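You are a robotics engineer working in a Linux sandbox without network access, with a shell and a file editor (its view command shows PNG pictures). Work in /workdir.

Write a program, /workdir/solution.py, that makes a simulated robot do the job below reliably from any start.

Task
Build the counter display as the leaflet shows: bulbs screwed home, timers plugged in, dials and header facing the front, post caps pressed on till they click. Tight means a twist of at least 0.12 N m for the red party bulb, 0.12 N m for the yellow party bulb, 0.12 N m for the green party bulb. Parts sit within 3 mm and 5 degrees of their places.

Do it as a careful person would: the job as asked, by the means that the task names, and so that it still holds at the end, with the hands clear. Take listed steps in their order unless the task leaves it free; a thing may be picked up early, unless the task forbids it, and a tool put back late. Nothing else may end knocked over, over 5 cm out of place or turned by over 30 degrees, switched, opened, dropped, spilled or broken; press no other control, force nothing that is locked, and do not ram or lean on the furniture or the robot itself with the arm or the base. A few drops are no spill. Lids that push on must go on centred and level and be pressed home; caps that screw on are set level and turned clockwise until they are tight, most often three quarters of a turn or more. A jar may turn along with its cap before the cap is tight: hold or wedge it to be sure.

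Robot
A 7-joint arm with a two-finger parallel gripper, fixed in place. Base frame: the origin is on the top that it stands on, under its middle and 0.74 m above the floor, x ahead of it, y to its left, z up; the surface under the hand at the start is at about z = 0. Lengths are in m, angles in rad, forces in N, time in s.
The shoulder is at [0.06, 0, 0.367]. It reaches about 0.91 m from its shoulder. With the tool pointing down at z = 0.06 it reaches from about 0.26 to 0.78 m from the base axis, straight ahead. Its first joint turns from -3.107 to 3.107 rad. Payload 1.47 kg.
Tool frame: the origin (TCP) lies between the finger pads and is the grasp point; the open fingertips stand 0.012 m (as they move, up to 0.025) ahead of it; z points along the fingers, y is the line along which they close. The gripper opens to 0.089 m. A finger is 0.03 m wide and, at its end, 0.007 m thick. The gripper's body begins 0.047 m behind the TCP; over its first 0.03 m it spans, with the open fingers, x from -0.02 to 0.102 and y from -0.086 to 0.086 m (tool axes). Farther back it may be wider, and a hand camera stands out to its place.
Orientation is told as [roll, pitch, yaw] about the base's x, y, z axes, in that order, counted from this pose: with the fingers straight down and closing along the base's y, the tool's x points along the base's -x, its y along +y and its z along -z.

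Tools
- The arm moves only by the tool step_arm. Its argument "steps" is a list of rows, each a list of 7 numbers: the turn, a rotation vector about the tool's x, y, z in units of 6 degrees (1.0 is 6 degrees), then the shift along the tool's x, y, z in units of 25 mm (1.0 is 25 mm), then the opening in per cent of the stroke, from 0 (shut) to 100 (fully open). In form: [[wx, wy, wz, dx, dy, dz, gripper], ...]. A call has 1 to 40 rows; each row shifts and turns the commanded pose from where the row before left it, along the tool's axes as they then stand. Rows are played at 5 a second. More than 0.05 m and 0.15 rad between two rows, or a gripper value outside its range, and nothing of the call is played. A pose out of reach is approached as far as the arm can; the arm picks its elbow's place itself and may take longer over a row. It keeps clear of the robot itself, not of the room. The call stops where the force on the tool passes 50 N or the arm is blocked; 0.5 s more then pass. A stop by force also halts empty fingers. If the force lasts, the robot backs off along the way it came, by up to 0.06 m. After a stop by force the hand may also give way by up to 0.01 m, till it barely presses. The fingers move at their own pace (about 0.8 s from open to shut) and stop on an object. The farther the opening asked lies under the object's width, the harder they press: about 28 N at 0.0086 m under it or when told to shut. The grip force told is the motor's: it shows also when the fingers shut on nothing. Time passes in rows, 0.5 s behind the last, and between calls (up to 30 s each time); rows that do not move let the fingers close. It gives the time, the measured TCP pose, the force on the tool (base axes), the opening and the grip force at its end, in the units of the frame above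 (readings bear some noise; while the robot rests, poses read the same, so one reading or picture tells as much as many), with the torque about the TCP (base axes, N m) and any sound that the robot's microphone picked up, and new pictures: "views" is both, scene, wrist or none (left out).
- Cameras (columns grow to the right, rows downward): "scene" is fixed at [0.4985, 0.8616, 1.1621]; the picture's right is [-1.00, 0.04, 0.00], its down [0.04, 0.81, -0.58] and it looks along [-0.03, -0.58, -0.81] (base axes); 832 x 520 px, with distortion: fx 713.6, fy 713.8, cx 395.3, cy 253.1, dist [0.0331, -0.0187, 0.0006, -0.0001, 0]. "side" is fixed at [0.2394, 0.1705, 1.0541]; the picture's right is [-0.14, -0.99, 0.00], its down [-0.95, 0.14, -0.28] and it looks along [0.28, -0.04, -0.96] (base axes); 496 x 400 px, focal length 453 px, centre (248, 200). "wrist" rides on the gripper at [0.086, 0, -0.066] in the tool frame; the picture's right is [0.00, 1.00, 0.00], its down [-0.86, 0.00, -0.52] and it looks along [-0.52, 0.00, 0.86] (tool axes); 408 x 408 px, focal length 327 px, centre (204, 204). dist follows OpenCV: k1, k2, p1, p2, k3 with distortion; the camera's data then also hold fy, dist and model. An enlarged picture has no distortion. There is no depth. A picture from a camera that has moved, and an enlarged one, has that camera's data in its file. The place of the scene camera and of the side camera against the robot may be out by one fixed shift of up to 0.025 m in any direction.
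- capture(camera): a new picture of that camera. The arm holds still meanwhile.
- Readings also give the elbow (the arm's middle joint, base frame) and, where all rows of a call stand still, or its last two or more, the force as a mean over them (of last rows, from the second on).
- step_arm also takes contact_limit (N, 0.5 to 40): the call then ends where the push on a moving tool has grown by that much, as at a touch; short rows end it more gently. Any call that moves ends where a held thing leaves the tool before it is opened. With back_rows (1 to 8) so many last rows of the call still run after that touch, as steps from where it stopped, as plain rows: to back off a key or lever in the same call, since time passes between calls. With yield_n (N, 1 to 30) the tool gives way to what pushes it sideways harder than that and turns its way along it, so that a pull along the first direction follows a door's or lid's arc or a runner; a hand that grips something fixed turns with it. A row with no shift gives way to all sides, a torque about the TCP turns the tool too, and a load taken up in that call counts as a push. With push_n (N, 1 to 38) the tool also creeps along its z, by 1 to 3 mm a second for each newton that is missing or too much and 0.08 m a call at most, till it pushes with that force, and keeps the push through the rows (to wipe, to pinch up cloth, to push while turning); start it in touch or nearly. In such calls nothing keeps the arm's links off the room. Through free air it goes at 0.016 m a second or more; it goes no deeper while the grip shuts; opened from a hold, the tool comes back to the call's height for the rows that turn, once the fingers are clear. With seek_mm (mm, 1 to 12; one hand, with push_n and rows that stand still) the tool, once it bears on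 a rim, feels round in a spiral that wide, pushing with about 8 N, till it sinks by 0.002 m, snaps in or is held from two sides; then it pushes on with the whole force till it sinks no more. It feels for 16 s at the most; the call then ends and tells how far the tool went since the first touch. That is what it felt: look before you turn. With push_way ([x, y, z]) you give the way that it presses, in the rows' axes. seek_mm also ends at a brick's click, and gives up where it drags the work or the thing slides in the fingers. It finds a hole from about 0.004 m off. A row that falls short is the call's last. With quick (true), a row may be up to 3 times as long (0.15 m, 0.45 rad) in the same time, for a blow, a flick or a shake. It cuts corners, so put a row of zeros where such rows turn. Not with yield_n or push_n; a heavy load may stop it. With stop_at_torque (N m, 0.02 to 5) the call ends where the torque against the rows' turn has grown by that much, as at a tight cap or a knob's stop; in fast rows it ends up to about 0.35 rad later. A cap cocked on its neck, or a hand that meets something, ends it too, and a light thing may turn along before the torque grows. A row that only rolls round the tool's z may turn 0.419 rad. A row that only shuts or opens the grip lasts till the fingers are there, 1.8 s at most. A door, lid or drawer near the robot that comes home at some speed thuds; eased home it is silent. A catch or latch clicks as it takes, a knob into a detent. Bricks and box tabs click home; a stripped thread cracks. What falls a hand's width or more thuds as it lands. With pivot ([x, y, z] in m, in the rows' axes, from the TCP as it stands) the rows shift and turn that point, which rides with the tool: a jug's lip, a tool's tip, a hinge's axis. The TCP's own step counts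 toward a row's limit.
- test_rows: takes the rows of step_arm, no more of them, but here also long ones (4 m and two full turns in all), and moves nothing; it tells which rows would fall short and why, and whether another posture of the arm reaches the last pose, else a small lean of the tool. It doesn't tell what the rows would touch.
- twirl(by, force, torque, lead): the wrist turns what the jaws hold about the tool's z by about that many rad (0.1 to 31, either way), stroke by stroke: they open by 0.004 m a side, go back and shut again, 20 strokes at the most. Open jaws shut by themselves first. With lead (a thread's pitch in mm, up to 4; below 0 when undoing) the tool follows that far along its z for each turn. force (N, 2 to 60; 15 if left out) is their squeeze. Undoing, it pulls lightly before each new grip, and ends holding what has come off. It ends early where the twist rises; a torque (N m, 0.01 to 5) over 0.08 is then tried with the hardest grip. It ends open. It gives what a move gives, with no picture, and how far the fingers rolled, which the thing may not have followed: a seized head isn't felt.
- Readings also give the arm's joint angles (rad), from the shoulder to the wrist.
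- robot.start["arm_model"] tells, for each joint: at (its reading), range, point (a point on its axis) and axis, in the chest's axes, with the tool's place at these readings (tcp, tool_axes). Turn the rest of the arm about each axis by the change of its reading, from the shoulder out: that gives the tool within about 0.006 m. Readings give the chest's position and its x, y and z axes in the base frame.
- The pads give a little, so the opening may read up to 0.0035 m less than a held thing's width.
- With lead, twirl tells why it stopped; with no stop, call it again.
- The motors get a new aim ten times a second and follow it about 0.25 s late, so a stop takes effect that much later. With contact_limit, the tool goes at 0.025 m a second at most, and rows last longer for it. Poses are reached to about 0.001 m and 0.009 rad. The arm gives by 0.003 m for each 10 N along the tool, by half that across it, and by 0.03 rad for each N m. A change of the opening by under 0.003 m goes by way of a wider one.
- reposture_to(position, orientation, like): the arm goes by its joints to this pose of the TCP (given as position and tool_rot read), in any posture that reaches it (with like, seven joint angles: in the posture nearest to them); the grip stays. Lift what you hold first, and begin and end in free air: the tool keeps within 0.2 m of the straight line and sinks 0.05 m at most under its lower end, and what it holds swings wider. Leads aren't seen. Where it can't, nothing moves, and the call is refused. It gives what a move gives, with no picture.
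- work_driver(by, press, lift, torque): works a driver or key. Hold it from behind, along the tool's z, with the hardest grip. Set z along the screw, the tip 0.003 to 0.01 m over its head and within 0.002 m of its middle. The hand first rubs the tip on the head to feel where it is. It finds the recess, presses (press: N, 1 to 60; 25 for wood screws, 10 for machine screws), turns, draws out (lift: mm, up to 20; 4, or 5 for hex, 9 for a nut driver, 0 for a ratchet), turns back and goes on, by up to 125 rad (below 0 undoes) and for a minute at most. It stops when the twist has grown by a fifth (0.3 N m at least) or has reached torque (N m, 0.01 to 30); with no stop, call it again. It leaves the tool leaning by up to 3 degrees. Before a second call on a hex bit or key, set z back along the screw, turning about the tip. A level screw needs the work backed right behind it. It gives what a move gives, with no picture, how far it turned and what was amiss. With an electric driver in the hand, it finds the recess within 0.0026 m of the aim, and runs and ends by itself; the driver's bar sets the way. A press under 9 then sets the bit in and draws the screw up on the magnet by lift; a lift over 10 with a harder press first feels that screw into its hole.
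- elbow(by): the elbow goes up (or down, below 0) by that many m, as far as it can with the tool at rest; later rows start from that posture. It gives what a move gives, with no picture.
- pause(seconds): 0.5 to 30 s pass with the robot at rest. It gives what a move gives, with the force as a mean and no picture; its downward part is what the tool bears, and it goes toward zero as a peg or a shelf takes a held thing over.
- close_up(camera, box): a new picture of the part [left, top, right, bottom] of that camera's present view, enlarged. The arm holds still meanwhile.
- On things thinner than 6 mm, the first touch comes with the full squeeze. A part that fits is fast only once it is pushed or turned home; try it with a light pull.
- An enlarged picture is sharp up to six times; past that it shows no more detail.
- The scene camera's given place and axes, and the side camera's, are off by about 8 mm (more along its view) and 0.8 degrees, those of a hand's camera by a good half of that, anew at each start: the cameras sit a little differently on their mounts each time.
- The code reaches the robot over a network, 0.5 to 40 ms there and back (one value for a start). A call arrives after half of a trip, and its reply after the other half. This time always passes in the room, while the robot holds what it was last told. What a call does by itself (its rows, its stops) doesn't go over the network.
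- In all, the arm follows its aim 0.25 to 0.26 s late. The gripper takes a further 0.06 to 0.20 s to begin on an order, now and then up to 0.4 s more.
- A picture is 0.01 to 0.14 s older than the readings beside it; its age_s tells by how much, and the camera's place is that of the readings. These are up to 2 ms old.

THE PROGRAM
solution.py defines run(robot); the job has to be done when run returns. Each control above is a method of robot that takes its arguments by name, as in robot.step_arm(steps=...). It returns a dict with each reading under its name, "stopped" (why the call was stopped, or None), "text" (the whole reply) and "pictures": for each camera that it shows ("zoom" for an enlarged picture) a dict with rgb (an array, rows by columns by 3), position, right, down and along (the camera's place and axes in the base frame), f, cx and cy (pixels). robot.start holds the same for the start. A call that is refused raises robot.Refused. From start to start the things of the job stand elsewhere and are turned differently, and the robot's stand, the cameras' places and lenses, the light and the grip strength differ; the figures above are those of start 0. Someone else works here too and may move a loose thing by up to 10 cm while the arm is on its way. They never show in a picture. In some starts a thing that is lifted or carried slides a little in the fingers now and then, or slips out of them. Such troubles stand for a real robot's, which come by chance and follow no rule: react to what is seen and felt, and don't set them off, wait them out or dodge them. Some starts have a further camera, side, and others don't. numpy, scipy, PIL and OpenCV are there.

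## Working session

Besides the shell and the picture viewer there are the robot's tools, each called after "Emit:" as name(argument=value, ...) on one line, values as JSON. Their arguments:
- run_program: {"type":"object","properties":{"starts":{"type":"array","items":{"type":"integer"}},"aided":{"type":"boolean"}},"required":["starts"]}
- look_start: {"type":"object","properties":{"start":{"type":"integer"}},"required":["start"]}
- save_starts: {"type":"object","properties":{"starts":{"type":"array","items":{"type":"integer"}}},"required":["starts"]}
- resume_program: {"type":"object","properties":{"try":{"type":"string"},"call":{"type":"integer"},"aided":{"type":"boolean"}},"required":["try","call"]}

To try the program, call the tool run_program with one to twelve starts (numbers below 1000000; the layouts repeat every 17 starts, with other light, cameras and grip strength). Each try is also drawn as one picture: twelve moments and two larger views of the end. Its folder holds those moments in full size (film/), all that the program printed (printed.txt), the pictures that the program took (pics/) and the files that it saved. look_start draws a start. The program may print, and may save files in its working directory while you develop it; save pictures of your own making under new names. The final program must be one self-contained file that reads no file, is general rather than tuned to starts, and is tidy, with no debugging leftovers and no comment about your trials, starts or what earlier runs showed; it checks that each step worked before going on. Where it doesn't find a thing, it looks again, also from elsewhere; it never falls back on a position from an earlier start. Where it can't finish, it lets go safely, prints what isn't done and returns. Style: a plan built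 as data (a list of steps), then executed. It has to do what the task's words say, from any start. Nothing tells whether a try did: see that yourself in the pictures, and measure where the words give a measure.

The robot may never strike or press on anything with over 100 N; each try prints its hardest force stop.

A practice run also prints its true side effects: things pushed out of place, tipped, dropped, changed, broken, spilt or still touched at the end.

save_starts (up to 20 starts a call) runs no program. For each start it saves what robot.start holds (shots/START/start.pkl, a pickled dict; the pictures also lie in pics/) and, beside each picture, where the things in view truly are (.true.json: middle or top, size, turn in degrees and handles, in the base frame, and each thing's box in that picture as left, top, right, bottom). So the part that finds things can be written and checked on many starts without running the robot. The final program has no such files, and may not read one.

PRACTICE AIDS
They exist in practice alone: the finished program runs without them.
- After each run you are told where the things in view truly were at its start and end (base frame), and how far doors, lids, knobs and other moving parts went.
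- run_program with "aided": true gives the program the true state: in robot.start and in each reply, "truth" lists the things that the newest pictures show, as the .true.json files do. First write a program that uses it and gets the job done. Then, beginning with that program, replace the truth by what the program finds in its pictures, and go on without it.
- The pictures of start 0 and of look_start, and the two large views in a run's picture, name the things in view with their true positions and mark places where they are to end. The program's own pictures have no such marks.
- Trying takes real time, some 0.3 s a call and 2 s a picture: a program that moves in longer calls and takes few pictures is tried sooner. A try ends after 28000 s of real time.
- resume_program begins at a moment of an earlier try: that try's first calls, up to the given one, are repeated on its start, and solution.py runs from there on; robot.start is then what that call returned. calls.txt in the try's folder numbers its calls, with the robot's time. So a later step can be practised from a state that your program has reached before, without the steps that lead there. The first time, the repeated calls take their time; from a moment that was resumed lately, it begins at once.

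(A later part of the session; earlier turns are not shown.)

```bash
cd /workdir && cat dev/src/00_head.py dev/src/50_parts.py
```

```text
"""Builds the counter display: bulbs, timers, tickets, posts, header and caps.

The kit frame has its origin on the table under the plinth's middle, x to the right as seen from the front,
y to the back and z up.  Poses are 4 x 4 matrices; lengths are in m, angles in rad, forces in N.
"""
import contextlib
import itertools
from dataclasses import dataclass, replace

import cv2
import numpy as np
from numpy.linalg import inv, norm
from scipy.ndimage import gaussian_filter1d
from scipy.spatial.transform import Rotation

DEG = np.pi / 180
X, Y, Z = np.eye(3)


class Trouble(Exception):
    """A step did not work out; it may be tried again."""


class Lost(Trouble):
    """The part has left the fingers."""


# ---------------------------------------------------------------- poses

def pose(shift=(0, 0, 0), turn=(0, 0, 0)):
    T = np.eye(4)
    T[:3, :3] = Rotation.from_rotvec(turn).as_matrix()
    T[:3, 3] = shift
    return T


def spin(axis, angle):
    return pose(turn=np.multiply(axis, angle))


def turn_of(T):
    return Rotation.from_matrix(T[..., :3, :3]).as_rotvec()


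def apply(T, points):
    return np.asarray(points) @ T[:3, :3].T + T[:3, 3]


def unit(v):
    return v / np.maximum(norm(v, axis=-1, keepdims=True), 1e-12)


def raised(T, height):
    return pose(height * Z) @ T


def between(A, B, share):
    T = A @ pose(turn=share * turn_of(inv(A) @ B))
    T[:3, 3] = A[:3, 3] + share * (B[:3, 3] - A[:3, 3])
    return T


def apart(A, B):
    """Distance and angle between two poses."""
    return norm(A[:3, 3] - B[:3, 3]), norm(turn_of(inv(A) @ B))


def is_near(A, B, distance, angle):
    return np.less(apart(A, B), (distance, angle)).all()


def tilt_of(T):
    return np.arccos(np.clip(T[..., 2, 2], -1, 1))


def azimuth(v):
    return np.arctan2(v[1], v[0])


def wrap(angle):
    return (angle + np.pi) % (2 * np.pi) - np.pi


DOWN = spin(Y, np.pi)


def hand_pose(at, side, lean=0.0):
    """Fingers down at a point, the camera towards the azimuth `side`.

    A positive lean turns the hand about its closing line so that the camera rises.
    """
    return pose(at, (side + np.pi) * Z) @ DOWN @ spin(Y, lean)


# ---------------------------------------------------------------- the parts; each has its origin in the middle of its foot

@dataclass(frozen=True)
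class Colour:
    """A hue with its tolerance, in degrees, and a mix of channels that sets it off from grey and from wood."""
    hue: float
    leeway: float
    mix: tuple

    def paint(self, rgb):
        hue, saturation, value = np.moveaxis(cv2.cvtColor(rgb, cv2.COLOR_RGB2HSV), -1, 0)
        miss = np.abs((hue - self.hue + 180) % 360 - 180)
        return ramp(miss, self.leeway, self.leeway / 2) * ramp(saturation, 0.3, 0.5) * ramp(value, 12, 25)


RED, ORANGE = Colour(357, 14, (1, -1.4, 0.4)), Colour(18, 11, (1, -1.4, 0.4))
YELLOW, GREEN = Colour(48, 12, (-0.3, 1, -0.7)), Colour(138, 40, (-1.3, 1.5, -0.2))
BLUE = Colour(205, 16, (-1, 0, 1))


def fringe(sight):
    """How much smaller a patch of colour shows from afar."""
    return 0.0036 * max(norm(sight) - 0.15, 0)


@dataclass
class Grip:
    """The tool's pose in the part's frame, the width between the pads, and the opening to come with.

    tip: the angle by which the closing fingers tip the part over its x axis.
    rolls: how far the part may roll from one pad towards the other.
    corners: the lower corners, left or right, with which the part may go into its seat first; 0 is level.
    """
    tool: np.ndarray
    width: float
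    opening: float
    cost: float
    tip: float = 0.0
    rolls: tuple = (0,)
    corners: tuple = (0,)

    def on(self, T):
        return T @ spin(X, self.tip) @ self.tool


def turns(count):
    return [spin(Z, 2 * np.pi * i / count) for i in range(count)]


def nearest(T, choices, other):
    """A pose, with that one of some turns which leaves it least turned against another pose."""
    return min((T @ turn for turn in choices), key=lambda turned: apart(turned, other)[1])


def both_ways(*degrees):
    return np.unique(np.outer((-DEG, DEG), degrees))


def pinches(at, sides, width, opening, leans, depths, cost=0.0, axes=np.eye(4), **details):
    """Grips with the camera to one of the `sides` and the fingertips one of the `depths` past a point."""
    return [Grip(pose(at) @ axes @ hand_pose((0, 0, 0), side, lean) @ pose((depth - tip_reach(width)) * Z),
                 width, opening, cost + 0.5 * rank, **details)
            for side in sides for lean in leans for rank, depth in enumerate(depths)]


def nips(at, sides, width, slopes, cost, face):
    """Grips on the edges of a thin part, from either face, that a lower corner of the fingertips barely passes.

    `face` has its z square to the part; the slopes are those of the hand over that face, in degrees.
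    """
    grips = []
    for flip, side, slope, (rank, depth) in itertools.product((0, np.pi), sides, slopes, enumerate((0.006, 0.0012))):
        lean = (90 - slope) * DEG
        corner = (0.015 * np.sign(-lean), 0, tip_reach(width))
        tool = pose(at) @ face @ spin(Y, flip) @ hand_pose(-depth * Z, side, lean) @ pose(np.negative(corner))
        grips.append(Grip(tool, width, width + 0.010, cost + rank))
    return grips


class Kind:
    """What the parts of one kind share.

    anchor: the middle of its bulk.
    blocks, balls: the part as an obstacle and as a load.
    alike: the turns that leave it the same; twins: those that leave it looking the same.
    lookalike: the turns that leave only its silhouette the same.
    doubts: the turns that are tried at each look, since one picture tells them apart.
    tumbles: the turns, in degrees, that bring it into its ways of lying, grouped by how far these are from upright.
    steady: the groups of tumbles in which it may be laid down.
    blur, headings: how coarsely its place, and how finely its heading, is searched for.
    play: how far it may rise, tilt about its own x and y, and turn, where it stands.
    wobble: how far it may tilt and turn in its seat if it is not home.
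    makeshifts: other turns in which it goes into its seat, with their costs.
    outlook: how far above its seat the hand stops to look.
    probe, touch: how far it goes into its seat at first, and with at most what force; bite: from where on it is in.
    depth, push: how far the hand takes it in, and with what force; sunk: how far it is in when it is home.
    top, press: where and how hard the fingertips press it home.
    """
    alike = twins = lookalike = doubts = turns(1)
    steady, makeshifts = (), []
    blur, headings = 0.008, 24
    wobble = (0.04, 0.04, 0.03)
    outlook, probe, bite = 0.025, 0.007, 0.004
    touch, push, press = 4, 5, 12
    clicks = False

    def __init__(self, colour=None):
        self.colour = colour
        self.rests = [(stage, self.resting(turn)) for stage, group in enumerate(self.tumbles) for turn in group]

    @property
    def sunk(self):
        return self.depth

    @property
    def fall(self):
        """How far it goes into its seat by its own weight."""
        return 0.002 if self.clicks else self.depth

    def resting(self, turn):
        """Its pose, turned like this, on a level surface and with its anchor over the origin."""
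        T = pose(turn=np.multiply(turn, DEG)) @ pose(-self.anchor)
        return raised(T, max(np.abs(B[2, :3]) @ half + rounding - B[2, 3] for B, half, rounding in moved(T, self.blocks)))

    def bedded(self, T, level):
        """The way of resting on the level that T comes near to, or else T."""
        anchor = apply(T, self.anchor)
        for (_, rest), turn in itertools.product(self.rests, self.alike):
            height, twist = level + apply(rest, self.anchor)[2], T @ inv(rest @ turn)
            if tilt_of(twist) < 0.14 and abs(anchor[2] - height) < 0.006:
                return pose((*anchor[:2], level), azimuth(twist[:, 0]) * Z) @ rest @ turn
        return T

    def nearest(self, T, other):
        """Of the poses in which the part is the same as at T, the one that is least turned against the other pose."""
        return nearest(T, self.alike, other)

    def faces_right(self, view, T):
        return True

    def entering(self, corner, inset, height):
        """Its pose as it comes to its seat, in the frame of the seat's mouth."""
        return pose(height * Z)


class Card(Kind):
    """A flat part that goes into its seat with one lower corner first.  The hand camera sees it edge on.

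    HALF: half its length; SLOPE: how it is tilted at first; HOOK: how far its corner then reaches into the groove.
    SLACK: how far past its place it goes before the groove's end is felt.
    """
    CORNERS = (-1, 1)
    tumbles = [[(0, 0, 0)], [(90, 0, 0), (-90, 0, 0)]]

    def entering(self, corner, inset, height, slope=1.0):
        tip = corner * self.HALF * X
        return pose(tip + (-corner * inset, 0, height), corner * slope * self.SLOPE * Y) @ pose(-tip)


class Bulb(Kind):
    anchor, RADIUS, SEAM, SLIGHT = 0.0563 * Z, 0.0222, 0.0426, both_ways(0, 4, 8, 12)
    blocks = [block(anchor, (0, 0, 0), RADIUS), block((0, 0, 0.02), (0, 0, 0.013), 0.007)]
    balls = np.array([(*anchor, RADIUS), (0, 0, 0.007, 0.007), (0, 0, 0.024, 0.01)])
    alike = turns(12)
    tumbles = [[(0, 0, 0)], [(73, 0, 0)]]
    play, wobble = (1e-4, 0.04, 0.04, 1e-6), (0.003, 0.003, 1e-6)
    depth, sunk = 0.0115, 0.0202
    steady = (1,)
    grips = (pinches(anchor, [0], 0.045, 0.060, np.arange(-45, 16, 15) * DEG, (0.020, 0.014, 0.009), rolls=SLIGHT)
             + pinches(anchor, np.arange(12) * 30 * DEG, 0.045, 0.056, both_ways(0, 20), (0.012,), 3,
                       spin(X, -73 * DEG), rolls=SLIGHT))

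    def outline(self, eye):
        globe = ball_outline(self.anchor, self.RADIUS - fringe(eye - self.anchor), eye, self.colour.mix, 48)
        seam = near_side(ring(self.SEAM * Z, 0.018, self.colour.mix, 30), eye)
        ends = near_side(np.vstack([ring(0.0224 * Z, 0.008, BRIGHT, 24), ring(0.0035 * Z, 0.0065, BRIGHT, 24, either=1)]), eye)
        seam[:, 6:9] = ends[:, 6:9] = -Z
        stem = np.vstack([cone_outline((0.004, 0.0069), (0.0195, 0.0069), eye, BRIGHT, 8, either=1),
                          cone_outline((0.023, 0.0083), (0.029, 0.0102), eye, BRIGHT, 4, either=1),
                          cone_outline((0.029, 0.0102), (self.SEAM, 0.018), eye, BRIGHT, 4, either=1), ends])
        aside = norm(np.cross(unit(stem[:, :3] - eye), self.anchor - eye), axis=1)
        return np.vstack([globe[globe[:, 2] > self.SEAM], seam[(seam[:, :3] - self.anchor) @ unit(eye - self.anchor) > 0.006],
                          stem[(aside > self.RADIUS + 0.001) | (eye[2] < self.anchor[2])]])


class Timer(Kind):
    anchor, top, DIAL, FACE = 0.035 * Z, 0.0555 * Z, np.array((0, -0.018, 0.0555)), 0.0512
    HALF = np.array((0.0259, 0.0439, 0.0163))
    blocks = [block(anchor, HALF - 0.005, 0.005), block(DIAL - 0.004 * Z, (0.018, 0.018, 0), 0.004),
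              block(0.011 * Z, (0.0095, 0, 0.0085), 0.0025)]
    balls = np.array(grid((-0.009, 0.009), (-0.027, -0.009, 0.009, 0.027), (0.037,), 0.018)
                     + grid((-0.0095, 0.0095), (0,), (0.003, 0.011), 0.003))
    tumbles = [[(0, 0, 0), (23, 0, 0), (-23, 0, 0)], [(90, 0, 0), (-90, 0, 0)], [(0, 49, 0), (0, -49, 0)],
               [(0, 90, 0), (0, -90, 0), (180, 0, 0)]]
    lookalike = turns(1) + [pose(0.035 * Z, np.pi * axis) @ pose(-0.035 * Z) for axis in (X, Y, Z)]
    doubts = turns(2)
    play = (0.003, 0.2, 0.2, 0.2)
    blur = 0.018
    depth, touch, push, press = 0.019, 10, 20, 38
    clicks, steady = True, (0, 1, 3)
    grips = (sum((pinches((0, y, 0.035), both_ways(90), 0.052, 0.066, np.arange(-180, 180, 15) * DEG, (0.011, 0.005, 0),
                          20 * abs(y)) for y in (0, -0.012, 0.012, -0.024, 0.024)), [])
             + sum((pinches((0, y, 0.035), both_ways(90), 0.056, 0.072, both_ways(0, 15, 35), (0.016, 0.011),
                            12 * abs(roll), spin(Y, roll), rolls=both_ways(0, 12, 24))
                    for roll in both_ways(12, 24, 42, 60, 120, 138, 162)
                    for y in ((0,) if abs(roll) < 0.5 else (-0.026, 0.026))), [])
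             + pinches((0, 0.024, 0.035), (0, np.pi), 0.0326, 0.050, both_ways(0, 15, 30, 45, 60, 75, 90), (0.004, -0.002),
                       axes=spin(X, -np.pi / 2))
             + pinches((0, -0.018, 0.0372), (0, np.pi), 0.0368, 0.054, both_ways(0, 20, 40, 60, 80), (0.004, -0.002), 2,
                       spin(X, np.pi / 2)))

    def outline(self, eye):
        rim = ring(self.DIAL, 0.022, -BRIGHT, 40)
        details = [skyline(rim, eye) if eye[2] > self.DIAL[2] else near_side(rim, eye)]
        if eye[2] > self.DIAL[2]:
            details += [near_side(ring((*self.DIAL[:2], self.FACE), 0.022, -BRIGHT, 40), eye)]
            details += [ring((x, 0.023, self.FACE), 0.0025, -BRIGHT, 8) for x in (-0.0096, 0.0096)]
        details += [placed(pose(at), cone_outline((0.002, 0.0023), (0.018, 0.0023), eye - at, BRIGHT, 5, either=1))
                    for at in (-0.0095 * X, 0.0095 * X)]
        details = np.vstack(details)
        return np.vstack([box_outline(self.anchor, self.HALF, eye, BRIGHT, 0.007, 0.006, either=1),
                          details[~screened(eye, details[:, :3], [block(self.anchor, self.HALF - 0.001)])]])


class Ticket(Card):
    HALF, SLOPE, HOOK, SLACK = 0.025, 14 * DEG, 0.004, 0.0007
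    anchor, top = 0.018 * Z, 0.036 * Z
    blocks = [block(anchor, (HALF, 0.0015, 0.018))]
    balls = np.array(grid(np.linspace(-0.022, 0.022, 7), (0,), (0.003, 0.018, 0.033), 0.003))
    twins, lookalike = turns(2), turns(1) + [pose(top, np.pi * Y)]
    steady, makeshifts = (1,), [(twins[1], 8)]
    blur = 0.014
    play, wobble = (1e-4, 0.04, 1e-4, 0.04), (0.08, 0.08, 0.01)
    outlook, bite, depth = 0.09, 0.003, 0.0092
    grips = (pinches(0.027 * Z, (0, np.pi), 0.003, 0.014, both_ways(0, 12, 24, 32), (0.010, 0.006, 0.003), corners=Card.CORNERS)
             + pinches(0.027 * Z, both_ways(90), 0.050, 0.060, both_ways(0, 10, 20, 30), (0.010, 0.006, 0.003), 2)
             + nips(0.021 * Z, both_ways(90), 0.050, (25, 30, 37, 45, 60, 75, 90), 4, spin(X, np.pi / 2))
             + nips(anchor, (0, np.pi), 0.036, (90,), 5, spin(X, np.pi / 2)))

    def outline(self, eye):
        shape = box_outline(self.anchor, (self.HALF, 0.0015, 0.018), eye, self.colour.mix, 0.003)
        facing = unit(eye - self.anchor)[1]
        if abs(facing) < 0.25:
            return shape
        field = frame((0, 0, 0), 0.0203, 0.0079, np.negative(self.colour.mix), 8, 0.2)
        return np.vstack([shape[(shape[:, 1] * facing > 0) | (abs(facing) < 0.8)],
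                          placed(pose((0, 0.0015 * np.sign(facing), 0.0174), np.pi / 2 * X), field)])

    def faces_right(self, view, T):
        """Whether the lettering is above the price field.  Only a ticket that lies down can be the wrong way up."""
        bands = [apply(T, np.array(grid((-0.001, 0.001), (0,), (z - 0.001, z, z + 0.001), 0))[:, None, :3]
                       + np.linspace(-0.009, 0.009, 19)[:, None] * X) for z in (0.0305, 0.0045)]
        upper, lower = (np.abs(np.diff(view.colours(view.project(band))[..., 2])).mean() for band in bands)
        return tilt_of(T) < 0.3 or abs(unit(view.pose[:3, 3] - T[:3, 3]) @ T[:3, 1]) < 0.4 or upper > lower


class Post(Kind):
    LENGTH = 0.177
    anchor, top = LENGTH / 2 * Z, LENGTH * Z
    blocks = [block(anchor, (0.008, 0.008, LENGTH / 2))]
    balls = np.array(grid((0,), (0,), np.linspace(0.009, LENGTH - 0.009, 12), 0.01))
    lookalike = turns(4)
    tumbles = [[(0, 0, 0)], [(90, 0, 0), (-90, 0, 0), (0, 90, 0), (0, -90, 0)]]
    steady, makeshifts = (1,), [(turn, 8) for turn in lookalike[1:]]
    blur, headings = 0.025, 72
    play, wobble = (1e-4, 0.006, 0.006, 0.03), (0.003, 0.003, 0.03)
    probe, bite, depth = 0.018, 0.01, 0.035
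    SIDES = np.arange(4) * 90 * DEG
    grips = (pinches(top - 0.015 * Z, SIDES, 0.016, 0.036, both_ways(0, 12, 24), (0.022,))
             + pinches(top - 0.03 * Z, SIDES, 0.016, 0.036, both_ways(35, 45, 60), (0, -0.003, -0.006, -0.009), 1)
             + pinches(anchor, SIDES, 0.016, 0.036, both_ways(75, 90, 105), (0.005, 0.001), 1))

    def outline(self, eye):
        top = self.top
        shape = [box_outline(self.anchor, (0.008, 0.008, self.LENGTH / 2), eye, BRIGHT, 0.006, either=1),
                 line(top - 0.008 * (X + Y), top - 0.008 * (X - Y), -X, BRIGHT, 6, either=1),
                 line(top - 0.004 * Y, top + 0.004 * Y, X, BRIGHT, 6)]
        for side in (-Y, Y):
            shape += [line(top + 0.008 * (side - X), top + 0.008 * (side + X), side, BRIGHT, 6, either=1),
                      line(top + 0.005 * side, top + 0.005 * side + 0.008 * X, -side, BRIGHT, 4, 0.2)]
            if eye[0] > 0.02:
                lip = 0.008 * X + 0.002 * side
                shape.append(line(lip + 0.04 * Z, lip + 0.165 * Z, side, -BRIGHT, 12))
        return np.vstack(shape)


class Header(Card):
    HALF, HEIGHT, SLOPE, HOOK, SLACK = 0.119, 0.130, 5 * DEG, 0.007, 0.0035
    anchor, top = HEIGHT / 2 * Z, HEIGHT * Z
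    blocks = [block(anchor, (HALF, 0.0015, HEIGHT / 2))]
    balls = np.array(grid(np.linspace(-0.114, 0.114, 13), (0,), np.linspace(0.005, 0.125, 6), 0.005))
    lookalike, doubts = turns(2), [spin(X, lean * DEG) @ turn for turn in turns(2) for lean in (0, -3, 3)]
    blur = 0.04
    play, wobble = (1e-4, 0.03, 1e-4, 0.02), (0.003, 0.08, 0.01)
    bite, depth, push = 0.09, 0.142, 8
    grips = sum((pinches((x, 0, 0.122), (0, np.pi), 0.003, 0.040, both_ways(0, 15, 30, 42), (0.0245,),
                         20 * abs(x) + 300 * tip ** 2, tip=tip, corners=Card.CORNERS)
                 for x in (0, -0.02, 0.02, -0.04, 0.04) for tip in both_ways(0, 2.7, 5.4)), [])

    def outline(self, eye):
        printed = eye[1] < -0.02
        sides = box_outline(self.anchor, (self.HALF, 0.0015, self.HEIGHT / 2), eye,
                            self.colour.mix if printed else BRIGHT, 0.008, either=not printed)
        top = [line((-self.HALF, y, self.HEIGHT), (self.HALF, y, self.HEIGHT), np.sign(y) * Y, BRIGHT, 20, 0.02, 1)
               for y in (-0.0015, 0.0015)]
        return np.vstack([sides[sides[:, 2] < self.HEIGHT - 0.001], *top])

    def faces_right(self, view, T):
        """Whether the face in view is blue just where the printed one should be."""
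        side = apply(inv(T), view.pose[:3, 3])[1]
        spots = apply(T, self.balls[self.balls[:, 2] > 0.04, :3])
        spots = spots[view.sees(spots)]
        if abs(side) < 0.04 or len(spots) < 10:
            return True
        return (view.look_up(self.colour.paint(view.rgb), spots).mean() > 0.25) == (side < 0)


class Cap(Kind):
    anchor, top = 0.009 * Z, 0.018 * Z
    blocks = [block(anchor, (0.0115, 0.0115, 0.009))]
    balls = np.array(grid((-0.004, 0.004), (-0.004, 0.004), (0.009,), 0.009))
    alike, lookalike = turns(4), turns(1) + [pose(top, np.pi * Y)]
    tumbles = [[(0, 0, 0)], [(90, 0, 0)], [(180, 0, 0)]]
    play, wobble = (1e-4, 1e-4, 1e-4, 0.2), (0.008, 0.008, 0.03)
    depth, touch, push, press = 0.009, 6, 12, 20
    clicks, steady = True, (0, 1, 2)
    grips = sum((pinches(0.009 * Z, [0], 0.023, opening, np.arange(-165, 166, 15) * DEG, (0.005, 0.001, -0.003, -0.007),
                         cost, tip=tip * DEG)
                 for opening, tip, cost in ((0.040, 0, 0), (0.031, 0, 1), (0.034, -7, 4), (0.034, 7, 4))), [])

    def outline(self, eye):
        return box_outline(self.anchor, np.subtract((0.0113, 0.0113, 0.0092), fringe(eye - self.anchor)), eye, self.colour.mix, 0.0025, 0.0012)

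    def faces_right(self, view, T):
        """Whether the end in view is evenly lit if it is the top, and unevenly if it is the mouth."""
        slant, span = unit(apply(inv(T), view.pose[:3, 3]) - self.anchor)[2], np.linspace(-0.0075, 0.0075, 9)
        spots = np.array(grid(span, span, [self.top[2] * (slant > 0)], 1))
        spots = spots[view.sees(apply(T, spots[:, :3]))]
        if abs(slant) < 0.35 or len(spots) < 60:
            return True
        light = np.log(view.colours(view.project(apply(T, spots[:, :3])))[:, 0] + 5)
        return ((light - spots @ np.linalg.lstsq(spots, light)[0]).std() > 0.13) == (slant < 0)


@dataclass(eq=False)
class Part:
    """A part, where it was last believed to be in the base frame, and whether it is known to be there."""
    kind: Kind
    pose: np.ndarray
    seen: bool = True
    fitted: bool = False

    @property
    def place(self):
        return apply(self.pose, self.kind.anchor)
```

```bash
cd /workdir && cat dev/src/80_build.py dev/src/90_main.py
```

```text
# ---------------------------------------------------------------- handling the parts

@dataclass
class Step:
    """Which kind of part goes where, and the methods that start it in its seat and bring it home.

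    `mouth` is its pose in the kit frame as it enters its seat.
    """
    title: str
    kind: Kind
    mouth: np.ndarray
    start: str
    finish: str
    part: Part = None
    state: str = 'open'

    def goal(self, kit):
        return raised(kit @ self.mouth, -self.kind.sunk)


class Builder:
    HOVER, LIFT = 0.06, 0.04

    def __init__(self, robot):
        self.arm = Arm(robot)
        self.cell = Cell(self.arm)
        self.eyes = Eyes(self.cell)
        self.grip = self.taken_from = None
        self.misses = []

    def perform(self, step, tries=10):
        """Carries out a step, trying again when something goes wrong; True once it is seen to be done."""
        lost = False
        for _ in range(tries):
            try:
                if lost:
                    lost = False
                    self.eyes.retrace(step.part, (self.taken_from, raised(self.cell.kit @ step.mouth, -step.kind.fall)))
                    step.state = 'started' if self.is_in_seat(step) else 'open'
                if step.state == 'open':
                    if not self.cell.held:
                        self.fetch(step)
                    getattr(self, step.start)(step)
                if step.state == 'started':
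                    getattr(self, step.finish)(step)
                self.confirm(step)
                return True
            except Trouble as trouble:
                print(f'{step.title}: {trouble}')
                if isinstance(trouble, Lost):
                    self.release()
                    lost, step.part.seen = True, False
        return False

    def is_in_seat(self, step):
        """Whether the part was seen standing in its seat, if not all the way down."""
        part, kind = step.part, step.kind
        goal = kind.nearest(step.goal(self.cell.kit), part.pose)
        x, y, z = apply(inv(goal), part.pose[:3, 3])
        return part.seen and np.hypot(x, y) < 0.004 and z < kind.sunk and apart(goal, part.pose)[1] < 20 * DEG

    def confirm(self, step):
        """Looks whether the part is home.  If not, it is due for another push, or for a new start."""
        part, goal = step.part, step.goal(self.cell.kit)
        part.fitted = self.eyes.inspect(part, goal)
        if part.fitted and step.state != 'started':
            step.state = 'done'
            return
        if not part.seen:
            self.eyes.refind_plinth()
            self.eyes.search(part)
        worth_a_push = self.is_in_seat(step) and (step.state != 'pressed' or step.kind.clicks)
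        step.state = 'started' if worth_a_push else 'open'
        raise Trouble('it does not sit in its place')

    def look_over(self, plan):
        """Checks the whole display once more; gives the steps that have come undone."""
        cell = self.cell
        cell.open_to(STROKE)
        views = [self.eyes.look_at(apply(cell.kit, 0.1 * Z), 0.4, azimuth(cell.kit[:, 0]) + side, 35 * DEG, margin=0.04)
                 for side in (-30 * DEG, -150 * DEG)]
        for step in plan:
            if not self.eyes.shows_home(step.part, step.goal(cell.kit), views):
                with contextlib.suppress(Trouble):
                    self.confirm(step)
        return [step for step in plan if step.state != 'done']

    def stand_back(self):
        """Lays down what is still in the hand, and takes the hand away from the display."""
        if self.cell.held:
            self.set_down(self.taken_from)
        if self.cell.kit is not None:
            self.eyes.look_at(apply(self.cell.kit, 0.1 * Z), 0.4, margin=0.06)

    # ------------------------------------------------------------ picking up

    def rate_grips(self, part, grips, places, taking=False):
        """What each grip costs on each short way of the part (n, m, 4, 4), at whose first pose the hand comes or goes."""
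        costs = np.zeros((len(grips), len(places)))
        openings = np.array([(grip.opening if taking else grip.width + 0.009, grip.width) for grip in grips])
        tools = np.array([grip.on(places) if taking else places @ grip.tool for grip in grips])
        for opening, width in np.unique(openings, axis=0):
            rows = (openings == (opening, width)).all(1)
            paths = tools[rows].reshape(-1, *places.shape[1:])
            paths = np.concatenate([paths[:, :1] @ pose(-self.HOVER * Z), paths], axis=1)
            balls = np.vstack([hand_balls(opening), finger_balls(width)])
            costs[rows] = self.cell.rate(paths, balls, self.cell.blocks(part)).reshape(-1, len(places))
        for miss in self.misses:
            costs += 3 * ramp(norm(tools[:, :, 0, :3] - miss[:3], axis=2) @ (0.1, 0, 0.1, 1), 0.12, 0)
        leans = tilt_of(tools[:, :, 0] @ DOWN)
        return costs + 0.5 * leans + leans ** 2

    def seatings(self, step, part, grips):
        """The ways to seat a part (its pose at the mouth, its leading corner, its way out of the seat), and their costs."""
        kind, ways, extras = step.kind, [], []
        corners = sorted({corner for grip in grips for corner in grip.corners})
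        for (turn, extra), corner in itertools.product([(turn, 0) for turn in kind.alike] + kind.makeshifts, corners):
            mouth = self.cell.kit @ step.mouth @ turn
            extras.append([extra if corner in grip.corners else np.inf for grip in grips])
            ways.append((mouth, corner, [raised(mouth, -kind.depth), mouth @ kind.entering(corner, 0, -0.005),
                                         mouth @ kind.entering(corner, 0, kind.outlook)]))
        return ways, self.rate_grips(part, grips, np.array([way[2] for way in ways])) + np.transpose(extras)

    def lifts(self, poses):
        return np.stack([poses, raised(poses, self.LIFT)], axis=1)

    def takings(self, part):
        """The ways to take a part up: the cost, its pose, and the grip."""
        poses = part.pose @ np.array(part.kind.alike)
        costs = self.rate_grips(part, part.kind.grips, self.lifts(poses), True)
        return [(row.min() + grip.cost, poses[row.argmin()], grip)
                for row, grip in zip(costs, part.kind.grips) if np.isfinite(row.min())]

    def direct_moves(self, step, part, takings):
        """Moves that lead straight to the seat: the cost, the part, its pose, the grip, and its pose at the end."""
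        ways, costs = self.seatings(step, part, [grip for *_, grip in takings])
        return [(cost + row.min(), part, T, grip, ways[row.argmin()][2][0]) for (cost, T, grip), row in zip(takings, costs)]

    def stopovers(self, step, part, takings):
        """Moves that lay the part down in the open, where it can be taken up for its seat, or else nearer to upright."""
        kind, moves = step.kind, []
        spots = self.cell.free_spots(part)
        seatings = self.seatings(step, part, kind.grips)[1].min(1) + [grip.cost for grip in kind.grips]
        for stage, rest in kind.rests:
            def handiest(offers, count):
                offers = [(cost + lean, T, grip, rest @ turn) for cost, T, grip in offers for turn in kind.alike
                          if (lean := tilt_of(rest @ turn @ grip.tool @ DOWN)) < 62 * DEG and np.isfinite(cost)]
                return sorted(offers, key=lambda offer: offer[0])[:count * (stage in kind.steady)]

            layings, onward = handiest(takings, 5), np.full(len(spots), 20.0 + 6 * stage)
            for cost, _, grip, lying in handiest(zip(seatings, seatings, kind.grips), 12 * bool(layings)):
                onward = np.minimum(onward, cost + self.rate_grips(part, [grip], self.lifts(spots @ lying), True)[0])
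            for cost, T, grip, lying in layings:
                row = self.rate_grips(part, [grip], self.lifts(spots @ lying))[0] + onward
                moves.append((cost + row.min(), part, T, grip, spots[row.argmin()] @ lying))
        return moves

    def choose(self, step):
        """The part to take next, the grip, and where to lay it down first if it cannot be seated like that."""
        parts = [step.part] if step.part else [part for part in self.cell.parts if part.kind is step.kind and not part.fitted]
        for part in parts:
            if not part.seen:
                self.eyes.search(part)
        if not any(part.seen for part in parts):
            raise Trouble('it is nowhere to be seen')
        takings = {part: self.takings(part) for part in parts if part.seen}
        for plan_moves in [self.direct_moves] + [self.stopovers] * bool(step.kind.steady):
            moves = [move for part, ways in takings.items() if ways for move in plan_moves(step, part, ways)]
            for cost, part, T, grip, end in sorted(moves, key=lambda move: move[0])[:40]:
                if np.isfinite(cost) and self.arm.can_reach(grip.on(T)) and self.arm.can_reach(end @ grip.tool):
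                    part.pose = T
                    return part, grip, end if plan_moves == self.stopovers else None
        self.eyes.review(parts[0].place)
        raise Trouble('there is no way to take hold of it')

    def fetch(self, step):
        """Picks a part up in a grip that will do for its seat."""
        cell, eyes = self.cell, self.eyes
        if isinstance(step.kind, Card):
            eyes.face(next(part for part in cell.parts if part.kind is step.kind))
        hidden = False
        for _ in range(8):
            part, grip, stopover = self.choose(step)
            planned = part.pose
            cell.open_to(grip.opening)
            cell.travel(grip.on(planned) @ pose(-self.HOVER * Z))
            view = eyes.view()
            if not (eyes.track(part, view) or hidden):
                eyes.search(part, view)
                hidden = part.seen and is_near(part.kind.nearest(part.pose, planned), planned, 0.005, 0.15)
            elif is_near(grip.on(planned), grip.on(part.pose), 0.006, 0.12):
                step.part, part.seen, hidden = part, True, False
                self.take(part, grip)
                if stopover is None:
                    return
                self.set_down(stopover)
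        raise Trouble('it does not keep still')

    def take(self, part, grip):
        arm, target = self.arm, grip.on(part.pose)
        complaint = 'the hand met something on its way to the part'
        if arm.move(target @ pose(-0.05 * Z), target, pace=0.005, contact_limit=4):
            if carried(target[None], finger_balls(grip.width))[0, :, 2].min() < self.cell.level(part.place) + 0.006:
                arm.move(raised(target, -0.007), pace=0.001, contact_limit=2)
                arm.glide(raised(arm.tool, tip_reach(grip.width) - tip_reach(grip.opening) + 0.0003))
                target[2, 3] = arm.tool[2, 3]
            hold = pose(apply(inv(arm.tool), target[:3, 3]) * (1, 0, 1)) @ inv(grip.tool)
            arm.set_opening(0.0)
            complaint = 'the fingers did not close on the part'
            if 0.55 * grip.width < arm.gap < grip.width + 0.003:
                self.grip, self.taken_from, arm.width = grip, part.pose @ spin(X, grip.tip), grip.width
                self.cell.carry(part, hold)
                if arm.move(raised(arm.tool, self.LIFT), pace=0.005, contact_limit=20):
                    return
                complaint = 'the part is stuck'
                self.release()
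            arm.set_opening(grip.opening)
        self.misses.append(target)
        arm.glide(target @ pose(-self.HOVER * Z), pace=0.01)
        self.eyes.review(part.place)
        raise Trouble(complaint)

    # ------------------------------------------------------------ putting down

    def put(self, *poses, **options):
        """Moves the held part through poses; True if nothing stopped it."""
        return self.arm.move(*(T @ inv(self.cell.hold) for T in poses), **options)

    def sunk(self, mouth):
        return mouth[2, 3] - (self.arm.tool @ self.cell.hold)[2, 3]

    def release(self):
        """Notes that the hand is empty."""
        self.cell.held.pose, self.arm.width = self.arm.tool @ self.cell.hold, 0.0
        self.cell.carry(None, None)

    def let_go(self):
        self.release()
        self.arm.set_opening(self.grip.width + 0.009)
        self.withdraw()

    def withdraw(self):
        arm = self.arm
        goal = arm.tool @ pose(-0.055 * Z)
        arm.glide(goal, pace=0.015)
        if apart(arm.tool, goal)[0] > 0.004:
            arm.glide(goal, pace=0.015)

    def feel(self):
        """Lets the held part, which bears on the rim of a hole, feel round for the way in."""
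        arm = self.arm
        arm.play(arm.still(2), push_n=6, seek_mm=4, push_way=(-arm.tool[2, :3]).tolist())

    def present_grip(self):
        return replace(self.grip, tool=inv(self.cell.hold))

    def set_down(self, wish):
        """Lowers the held part till it touches, and lets go: as wished if the hand can, or else where there is room."""
        part, kind = self.cell.held, self.cell.held.kind
        options = [(0, wish)] + [(10 + stage, spot @ rest @ turn) for spot in self.cell.free_spots(part)
                                 for stage, rest in kind.rests if stage in kind.steady for turn in kind.alike]
        extras, places = map(np.array, zip(*options))
        T = places[np.argmin(self.rate_grips(part, [self.present_grip()], self.lifts(places))[0] + extras)]
        self.cell.travel(raised(T, self.LIFT) @ inv(self.cell.hold))
        if self.put(raised(T, 0.01), pace=0.005, contact_limit=4):
            self.put(raised(T, -0.01), pace=0.002, contact_limit=3)
        if self.sunk(T) < -0.004 and tilt_of(T) < 0.3 and not isinstance(kind, Card):
            self.feel()
        self.let_go()

    # ------------------------------------------------------------ starting a part in its seat

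    def line_up(self, step):
        """Brings the held part over its seat and looks at both; gives its pose at the mouth and the leading corner."""
        cell, eyes = self.cell, self.eyes
        for _ in range(4):
            hold, kit = cell.hold, cell.kit
            ways, costs = self.seatings(step, cell.held, [self.present_grip()])
            if not np.isfinite(costs.min()):
                break
            mouth, corner, way = ways[costs.argmin()]
            cell.travel(way[-1] @ inv(hold))
            view = eyes.view()
            if self.grip.width > 0.01:
                eyes.check_hold(view, self.grip.rolls)
            if not eyes.check_plinth(view):
                eyes.refind_plinth()
            elif is_near(hold, cell.hold, 0.008, 0.06):
                return cell.kit @ inv(kit) @ mouth, corner
        self.set_down(self.taken_from)
        raise Trouble('it lies badly in the hand')

    def push_in(self, step, mouth):
        """Pushes the part down as far as it goes with the force that suits it."""
        arm, kind = self.arm, step.kind
        if kind.depth - self.sunk(mouth) > 0.015:
            arm.move(raised(arm.tool, self.sunk(mouth) - kind.depth + 0.005), pace=0.005, contact_limit=kind.push)
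        for _ in range(3):
            arm.move(raised(arm.tool, self.sunk(mouth) - kind.depth - 0.012), pace=0.002, contact_limit=kind.push)
            if self.sunk(mouth) > kind.depth - (0.008 if kind.clicks else 0.002):
                break

    def lower_in(self, step):
        """Lowers the held part into the mouth of its seat, feeling for it if need be, and pushes it in."""
        arm, kind = self.arm, step.kind
        arm.clicked = False
        for aside in (0, 0.0007, -0.0007):
            mouth = self.line_up(step)[0] @ pose(aside * Y)
            if self.put(raised(mouth, 0.007), pace=0.005, contact_limit=kind.touch + 2):
                for _ in range(2):
                    if self.sunk(mouth) < -0.003:
                        self.put(raised(mouth, -kind.probe), pace=0.0015, contact_limit=kind.touch)
            if self.sunk(mouth) < kind.bite:
                self.feel()
            if self.sunk(mouth) > kind.bite:
                self.push_in(step, mouth)
            if kind.bite < self.sunk(mouth) < kind.depth + 0.007 or (kind.clicks and arm.clicked):
                step.state = 'home' if (arm.clicked if kind.clicks else kind.depth == kind.sunk) else 'started'
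                return self.let_go()
            arm.glide(raised(arm.tool, max(self.sunk(mouth), 0) + 0.02), pace=0.008)
        self.set_down(self.taken_from)
        raise Trouble('it does not find its seat')

    def slide_in(self, step):
        """Hooks one lower corner of a card into its groove, brings it up to the groove's end, levels it and lowers it."""
        arm, kind = self.arm, step.kind
        if 0 in self.grip.corners:
            return self.lower_in(step)
        mouth, corner = self.line_up(step)

        def hang(inset, height, slope=1.0, **options):
            return self.put(pose(aside * mouth[:3, 1]) @ mouth @ kind.entering(corner, inset, height, slope), **options)

        def corner_place():
            x, _, z = apply(inv(mouth) @ arm.tool @ self.cell.hold, corner * kind.HALF * X)
            return kind.HALF - corner * x, z

        def is_at_end(stops):
            """The farther a stop is from where the groove should end, the more often it has to recur."""
            repeats = sum(abs(stop - stops[-1]) < 0.0005 + kind.SLACK / 4 for stop in stops)
            return repeats > np.searchsorted((0.0008, 0.0015 + kind.SLACK), abs(stops[-1]))

        height, clear, stops = -kind.HOOK, 0.008, []
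        for aside in (0, 0.001, -0.001, 0):
            if hang(0.004, clear, pace=0.005, contact_limit=5) and hang(0.004, height, pace=0.0015, contact_limit=3.5):
                break
            clear = corner_place()[1] + 0.006
        else:
            # A corner that is stopped wherever it is tried has met the groove's bottom: the card hangs that much lower.
            slide = corner_place()[1] + kind.depth
            if slide < 0.02:
                self.cell.carry(self.cell.held, inv(arm.tool) @ raised(arm.tool @ self.cell.hold, -slide))
            height = corner_place()[1] + 0.004
            hang(0.004, height)
        for force in np.arange(1.6, 3.7, 0.4):
            if hang(-0.007 - 2 * kind.SLACK, height, pace=0.0007, contact_limit=force):
                break
            stops.append(corner_place()[0] + kind.SLACK)
            if is_at_end(stops):
                hang(stops[-1], height, 0, turn=kind.SLOPE / 10, contact_limit=4)
                hang(stops[-1], max(-0.02, 0.003 - kind.depth), 0, pace=0.002, contact_limit=4)
                if self.sunk(mouth) > 0.002:
                    self.push_in(step, mouth)
                if self.sunk(mouth) > kind.bite:
                    step.state = 'home'
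                    return self.let_go()
                break
        arm.glide(raised(arm.tool, max(self.sunk(mouth), 0) + 0.03), pace=0.008)
        self.set_down(self.taken_from)
        raise Trouble('it does not find its groove')

    # ------------------------------------------------------------ bringing a part home

    def press_home(self, step):
        """Presses on the middle of the part's top with the tips of the shut fingers."""
        arm, cell, kind = self.arm, self.cell, step.kind
        cell.open_to(0.0)
        top = apply(step.goal(np.eye(4)), kind.top)
        leans = [spin(axis, lean) for axis in (X, Y) for lean in both_ways(0, 12, 24, 36)]
        tools = np.array([cell.kit @ hand_pose(top, side) @ lean @ pose(-tip_reach(0) * Z)
                          for side in (0, np.pi) for lean in leans])
        costs = cell.rate(np.stack([raised(tools, 0.04), tools], axis=1), hand_balls(0), cell.blocks(step.part), -0.002)
        tool = tools[np.argmin(costs + 3 * tilt_of(tools @ DOWN))]
        above = raised(tool, 0.025 + step.part.pose[2, 3] - step.goal(cell.kit)[2, 3])
        cell.travel(above)
        arm.move(raised(tool, -0.01), pace=0.003, contact_limit=4)
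        arm.move(raised(tool, -0.02), pace=0.001, contact_limit=kind.press - 6)
        step.state, step.part.pose = 'pressed', step.goal(cell.kit)
        arm.glide(raised(above, 0.02), pace=0.015)
        cell.open_to(0.06)

    def screw_home(self, step):
        """Turns a bulb clockwise, stroke by stroke, till it is tight; the camera keeps away from the robot."""
        arm, cell, kind = self.arm, self.cell, step.kind
        swing, wide, firm, twist = 1.5, 2 * kind.RADIUS + 0.012, 2 * kind.RADIUS - 0.0045, 0.2
        globe = apply(raised(step.goal(cell.kit), 0.006), kind.anchor)
        tool = hand_pose(globe, azimuth(globe - arm.chain.shoulder) + swing)
        cell.open_to(wide)
        cell.travel(raised(tool, self.HOVER))
        arm.picture()
        if not arm.move(tool, pace=0.005, contact_limit=4):
            self.withdraw()
            return
        for _ in range(9):
            arm.opening = firm
            nudge_in = [[0, 0, 0, 0, 0, 0.0007 / 0.025, arm.per_cent()]]
            tight = not arm.play(arm.still() + nudge_in + arm.roll(2 * swing, 0.2), stop_at_torque=twist)
            tight = tight and not arm.play(arm.roll(0.5, 0.04), stop_at_torque=twist)
            arm.set_opening(wide)
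            if tight:
                step.state, step.part.pose = 'home', step.goal(cell.kit)
                return self.withdraw()
            back = wrap(azimuth(tool[:, 0]) - azimuth(arm.tool[:, 0]) - swing) + swing
            arm.play(arm.roll(-back, 0.4))
            arm.glide(tool)
        self.withdraw()


# ---------------------------------------------------------------- the job

BULBS = {'red': Bulb(RED), 'yellow': Bulb(YELLOW), 'green': Bulb(GREEN)}
TICKETS = {'red': Ticket(RED), 'yellow': Ticket(YELLOW), 'green': Ticket(GREEN)}
TIMER, POST, HEADER, CAP = Timer(), Post(), Header(BLUE), Cap(ORANGE)
SIDES = ('left', 'right')
POST_TOP = PLINTH_TOP + Post.LENGTH

# The places that the kit board has for its parts; they only tell where to look first.
HOMES = ([(BULBS[colour], pose((0.245, y, BOARD_TOP))) for colour, y in zip(BULBS, (0.16, -0.02, 0.07))]
         + [(TIMER, pose((0.36, y, BOARD_TOP + 0.003))) for y in (0.015, 0.145)]
         + [(TICKETS[colour], pose((-0.245, y, BOARD_TOP))) for colour, y in zip(TICKETS, (0.115, 0.185, 0.045))]
         + [(POST, pose((-0.325, y, BOARD_TOP))) for y in (0.03, 0.13)]
         + [(HEADER, pose((-0.395, 0.09, BOARD_TOP), np.pi / 2 * Z))]
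         + [(CAP, pose((x, -0.045, BOARD_TOP))) for x in (-0.31, -0.24)])


def make_plan():
    """The leaflet's steps in their order."""
    return ([Step(f'screw in the {colour} bulb', BULBS[colour], pose(top), 'lower_in', 'screw_home')
             for colour, top in zip(BULBS, LAMPS)]
            + [Step(f'plug in the {side} timer', TIMER, pose(top), 'lower_in', 'press_home')
               for side, top in zip(SIDES, OUTLETS)]
            + [Step(f'slot in the {colour} ticket', TICKETS[colour], pose(top), 'slide_in', 'press_home')
               for colour, top in zip(TICKETS, SLOTS)]
            + [Step(f'stand up the {side} post', POST, pose(top) @ turn, 'lower_in', 'press_home')
               for side, top, turn in zip(SIDES, SLEEVES, turns(2))]
            + [Step('slide in the header', HEADER, pose((0, SLEEVES[0][1], POST_TOP)), 'slide_in', 'press_home')]
            + [Step(f'press on the {side} cap', CAP, pose((*top[:2], POST_TOP)), 'lower_in', 'press_home')
               for side, top in zip(SIDES, SLEEVES)])


def build(builder, plan):
    builder.eyes.survey(HOMES)
    if all(builder.perform(step) for step in plan):
        for step in builder.look_over(plan):
            builder.perform(step, 1 if step.state == 'started' else 10)


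def run(robot):
    plan, builder = make_plan(), Builder(robot)
    for stage in (lambda: build(builder, plan), builder.stand_back):
        try:
            stage()
        except (Trouble, robot.Refused) as trouble:
            print(f'Stopped: {trouble}')
    left = [step.title for step in plan if step.state != 'done']
    print('Not done: ' + '; '.join(left) if left else 'The display is built.')
```

```bash
cd /workdir && cat dev/dump.py dev/t_study.py dev/t_reg.py dev/t_diag.py; ls runs | tail -70 | tr '\n' ' '; ls runs/*/d*study* | wc -l
```

```text
from util import *
class FakeArm: pass
def load(f):
    d=pickle.load(open(f,'rb'));cell=Cell.__new__(Cell);cell.kit,cell.board=d['kit'],d['board']
    cell.parts=[Part(k,T,se,fi) for (k,_),T,fi,se in zip(HOMES,d['poses'],d['fitted'],d.get('seen',[True]*13))]
    cell.held=None if d['held'] is None else cell.parts[d['held']];cell.hold=d['hold'];cell.arm=FakeArm();cell.arm.tool=d['tool'];cell.arm.gap=d['gap']
    eyes=Eyes(cell);eyes.mount,eyes.balance=d['mount'],d['balance'];part=None if d['part'] is None else cell.parts[d['part']];views=[]
    for pic,fingers in d['views']:
        v=View(pic,eyes.mount,eyes.balance);v.fingers=fingers;views.append(eyes.focus(v,part))
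    return d,eyes,views,part
NAMES={**{k:c+' party bulb' for c,k in BULBS.items()},**{k:c+' price ticket' for c,k in TICKETS.items()},TIMER:'dial timer',POST:'grooved post',HEADER:'header board',CAP:'post cap'}
MID={Bulb:.0392,Timer:.028,Ticket:.018,Post:.0885,Header:.065,Cap:.009}
def truth(d,part,T=None):
    T=part.pose if T is None else T;c=apply(T,MID[type(part.kind)]*Z)
    t=min([t for t in d['truth'] if t['name']==NAMES[part.kind]],key=lambda t:norm(c-t['centre']))
    return t,pose(t['centre'],t['yaw']*DEG*Z)@pose(-MID[type(part.kind)]*Z)
def err(d,part,T=None):
    T=part.pose if T is None else T;t,G=truth(d,part,T);c=apply(T,MID[type(part.kind)]*Z)
    return 'err(own) %s turn %s tilt/%d'%(1000*G[:3,:3].T@(c-t['centre']),turn_of(inv(G)@T)/DEG,t['tilt'])
from dump import *
import os
ims=[]
for a in sys.argv[1:]:
    r,s,*ns=a.split(':');views=[]
    for n in ns:
        f=sorted(glob.glob('/workdir/runs/%03d_start%s/d%04d_study*.pkl'%(int(r),s,int(n))))[0];d,eyes,vs,part=load(f);views+=vs
    views=views[:3];kind=part.kind;t,_=truth(d,part);centre=np.array(t['centre'])+(.01,-.01,0);part.seen=False;pix=[];vs=[]
    for v in views:
        p=next((p for p in peaks(v,kind,eyes.marks(v,part)) if norm(v.on_level(p,centre[2])-centre)<.04+kind.anchor[2]),None)
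        if p is not None: vs.append(v);pix.append(p)
    if len(vs)<2: print(a,'no peaks');continue
    c=meeting(vs,pix,centre);out='%s %s n%d c %s'%(a,NAMES[kind][-6:],len(vs),(1000*(c-t['centre'])).round())
    for level in (eyes.cell.level(c),None):
        t0=time.time();found=make_out(vs,kind,c,level)
        if found: out+=' | sup %.2f n %d err %.1f tilt %d/%d'%(found[1].support,found[1].count,1000*norm(apply(found[0],MID[type(kind)]*Z)-t['centre']),round(tilt_of(found[0])/DEG),t['tilt'])
        else: out+=' | none'
        out+=' %.0fs'%(time.time()-t0)
        if found and found[1].support>float(os.environ.get("S",.75)): break
    print(out,flush=True)
    for v in vs[:3]: ims.append(draw_match(v,kind,found[0]) if found else draw(v,[]))
tile(ims[:12],4)
"""t_reg.py TAG KINDS [RUNGLOB]: replays dumps, prints statistics and the worst cases"""
from dump import *
import os,re
from multiprocessing import Pool
tag,kinds=sys.argv[1],sys.argv[2].split(',');runs=sys.argv[3] if len(sys.argv)>3 else '02[0-9]'
IDX={'bulb':(0,1,2),'timer':(3,4),'ticket':(5,6,7),'post':(8,9),'header':(10,),'cap':(11,12)}
import solution as S
LAST={}
_fit=S.fit
def fit_(*a,**k):
    LAST['fit']=r=_fit(*a,**k);return r
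S.fit=fit_
def one(f):
    d,eyes,views,part=load(f);kind=part.kind;t,G=truth(d,part);mid=MID[type(kind)]*Z;extra=''
    if tag=='spot':
        off=norm(apply(part.pose,mid)-t['centre']);ok=eyes.track(part,views[0])
        if not ok and (off>.007 or abs(tilt_of(part.pose)/DEG-t['tilt'])>8): return None
        r=settle(views[:1],kind,part.pose,0 if ok else .008)[1]
    elif tag=='hold':
        eyes.view=lambda box=None:views[-1];rolls=(0,)
        if isinstance(kind,Bulb): rolls=kind.SLIGHT
        eyes.check_hold(views[0],rolls);part.pose=d['tool']@eyes.cell.hold;ok=True;r=LAST['fit']
    else:
        plan=make_plan();goal=min([s.goal(d['kit']) for s in plan if s.kind is kind],key=lambda g:norm(apply(g,mid)-t['centre']))
        if norm(apply(goal,mid)-t['centre'])>.0025: return None
        part.pose=goal
        for n in range(1,len(views)+1):
            ok=eyes.shows_home(part,goal,views[:n])
            if ok: break
        r=LAST['fit'];extra='views %d mis %.2f'%(n,misplacement(kind,part.pose,kind.nearest(goal,part.pose)))
    e=1000*(apply(part.pose,mid)-t['centre'])
    return ok,e,tilt_of(part.pose)/DEG-t['tilt'],r.support,r.count,f.split('/')[-2][:3]+':'+f.split('start')[-1].replace('/d',':')[:-4],extra,t['tilt']
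for k in kinds:
    fs=[f for i in IDX[k] for f in sorted(glob.glob('/workdir/runs/%s_start*/d*_%s%d.pkl'%(runs,tag,i)))]
    with Pool(2) as p: R=[r for r in p.map(one,fs) if r]
    E=np.array([r[1] for r in R if r[0]]);T=np.array([r[2] for r in R if r[0]]);S_=np.array([r[3] for r in R])
    print('##',k,len(R),'fails',sum(not r[0] for r in R),'mean',E.mean(0),'xy50/90',np.percentile(norm(E[:,:2],axis=1),(50,90)),'z50/90',np.percentile(abs(E[:,2]),(50,90)),'tilt50/90',np.percentile(abs(T),(50,90)),'sup5/25/50',np.percentile(S_,(5,25,50)))
    for r in sorted(R,key=lambda r:-(100*(not r[0])+norm(r[1])+abs(r[2])/2))[:int(os.environ.get('N',5))]: print('  ',r[5],r[0],r[1].round(1),'dtilt %.1f/%d sup %.2f n %d'%(r[2],r[7],r[3],r[4]),r[6])
from dump import *
a=sys.argv[1];r,s,n=a.split(':')
f=sorted(glob.glob('/workdir/runs/%03d_start%s/d%04d_study*.pkl'%(int(r),s,int(n))))[0];d,eyes,views,part=load(f)
kind=part.kind;ts=[t for t in d['truth'] if t['name']==NAMES[kind]];t=max(ts,key=lambda t:t['tilt']);print(t)
centre=np.array(t['centre']);part.seen=False;pix=[]
for v in views:
    pix.append(next((p for p in peaks(v,kind,eyes.marks(v,part)) if norm(v.on_level(p,centre[2])-centre)<.04+kind.anchor[2]),None))
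print(pix,[v.project(centre) for v in views]);c=meeting(views,pix,centre);print('centre err',1000*(c-centre))
def refine(guess, reaches=(0.003, 0.002, 0.0012, 0.0007, 0.0005)):
    return fit_pose(views, kind.outline, guess, 0.01, 0.2, reaches, pivot=guess @ pose(kind.anchor))
res=[]
for az in np.arange(0,360,10)*DEG:
  for sp in np.arange(0,360 if kind is TIMER else 90,15)*DEG:
    T=pose(centre)@spin(Z,az)@spin(X,t['tilt']*DEG)@spin(Z,sp)@pose(-MID[type(kind)]*Z)
    res.append((sum(likeness(v,kind,T,.006)[0] for v in views),T))
res.sort(key=lambda x:-x[0])
best=None
for sc,T in res[:8]:
    T2,q=refine(refine(T,(0.008,0.006,0.004,0.003))[0]);print('%.2f sup %.2f n %d tilt %.0f'%(sc,q.support,q.count,tilt_of(T2)/DEG),1000*(apply(T2,MID[type(kind)]*Z)-centre))
    if best is None or q.merit>best[1].merit: best=T2,q
pickle.dump(best[0],open('/tmp/best_%s.pkl'%a,'wb'))
tile([draw_match(v,kind,best[0],330) for v in views],3,'/tmp/m_%s.png'%s)
002_start8 003_start7 003_start8 004_start2 005_start9 006_start4 007_start4 008_start9 009_start4 010_start0 010_start14 010_start3 010_start7 011_start14 012_start13 013_start9 014_start9 015_start9 016_start9 017_start14 017_start2 017_start3 017_start7 019_start14 019_start2 020_start13 020_start14 020_start2 020_start3 021_start14 021_start2 022_start0 022_start14 022_start2 022_start3 022_start6 022_start7 023_start17 023_start19 023_start20 023_start23 023_start24 023_start31 024_start24 025_start0 026_start34 026_start36 026_start37 026_start40 026_start41 026_start48 029_start34 029_start40 029_start41 029_start48 029_start53 029_start54 030_start51 030_start54 030_start57 030_start58 031_start52 031_start55 031_start61 031_start62 031_start63 031_start64 031_start65 031_start66 316
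```

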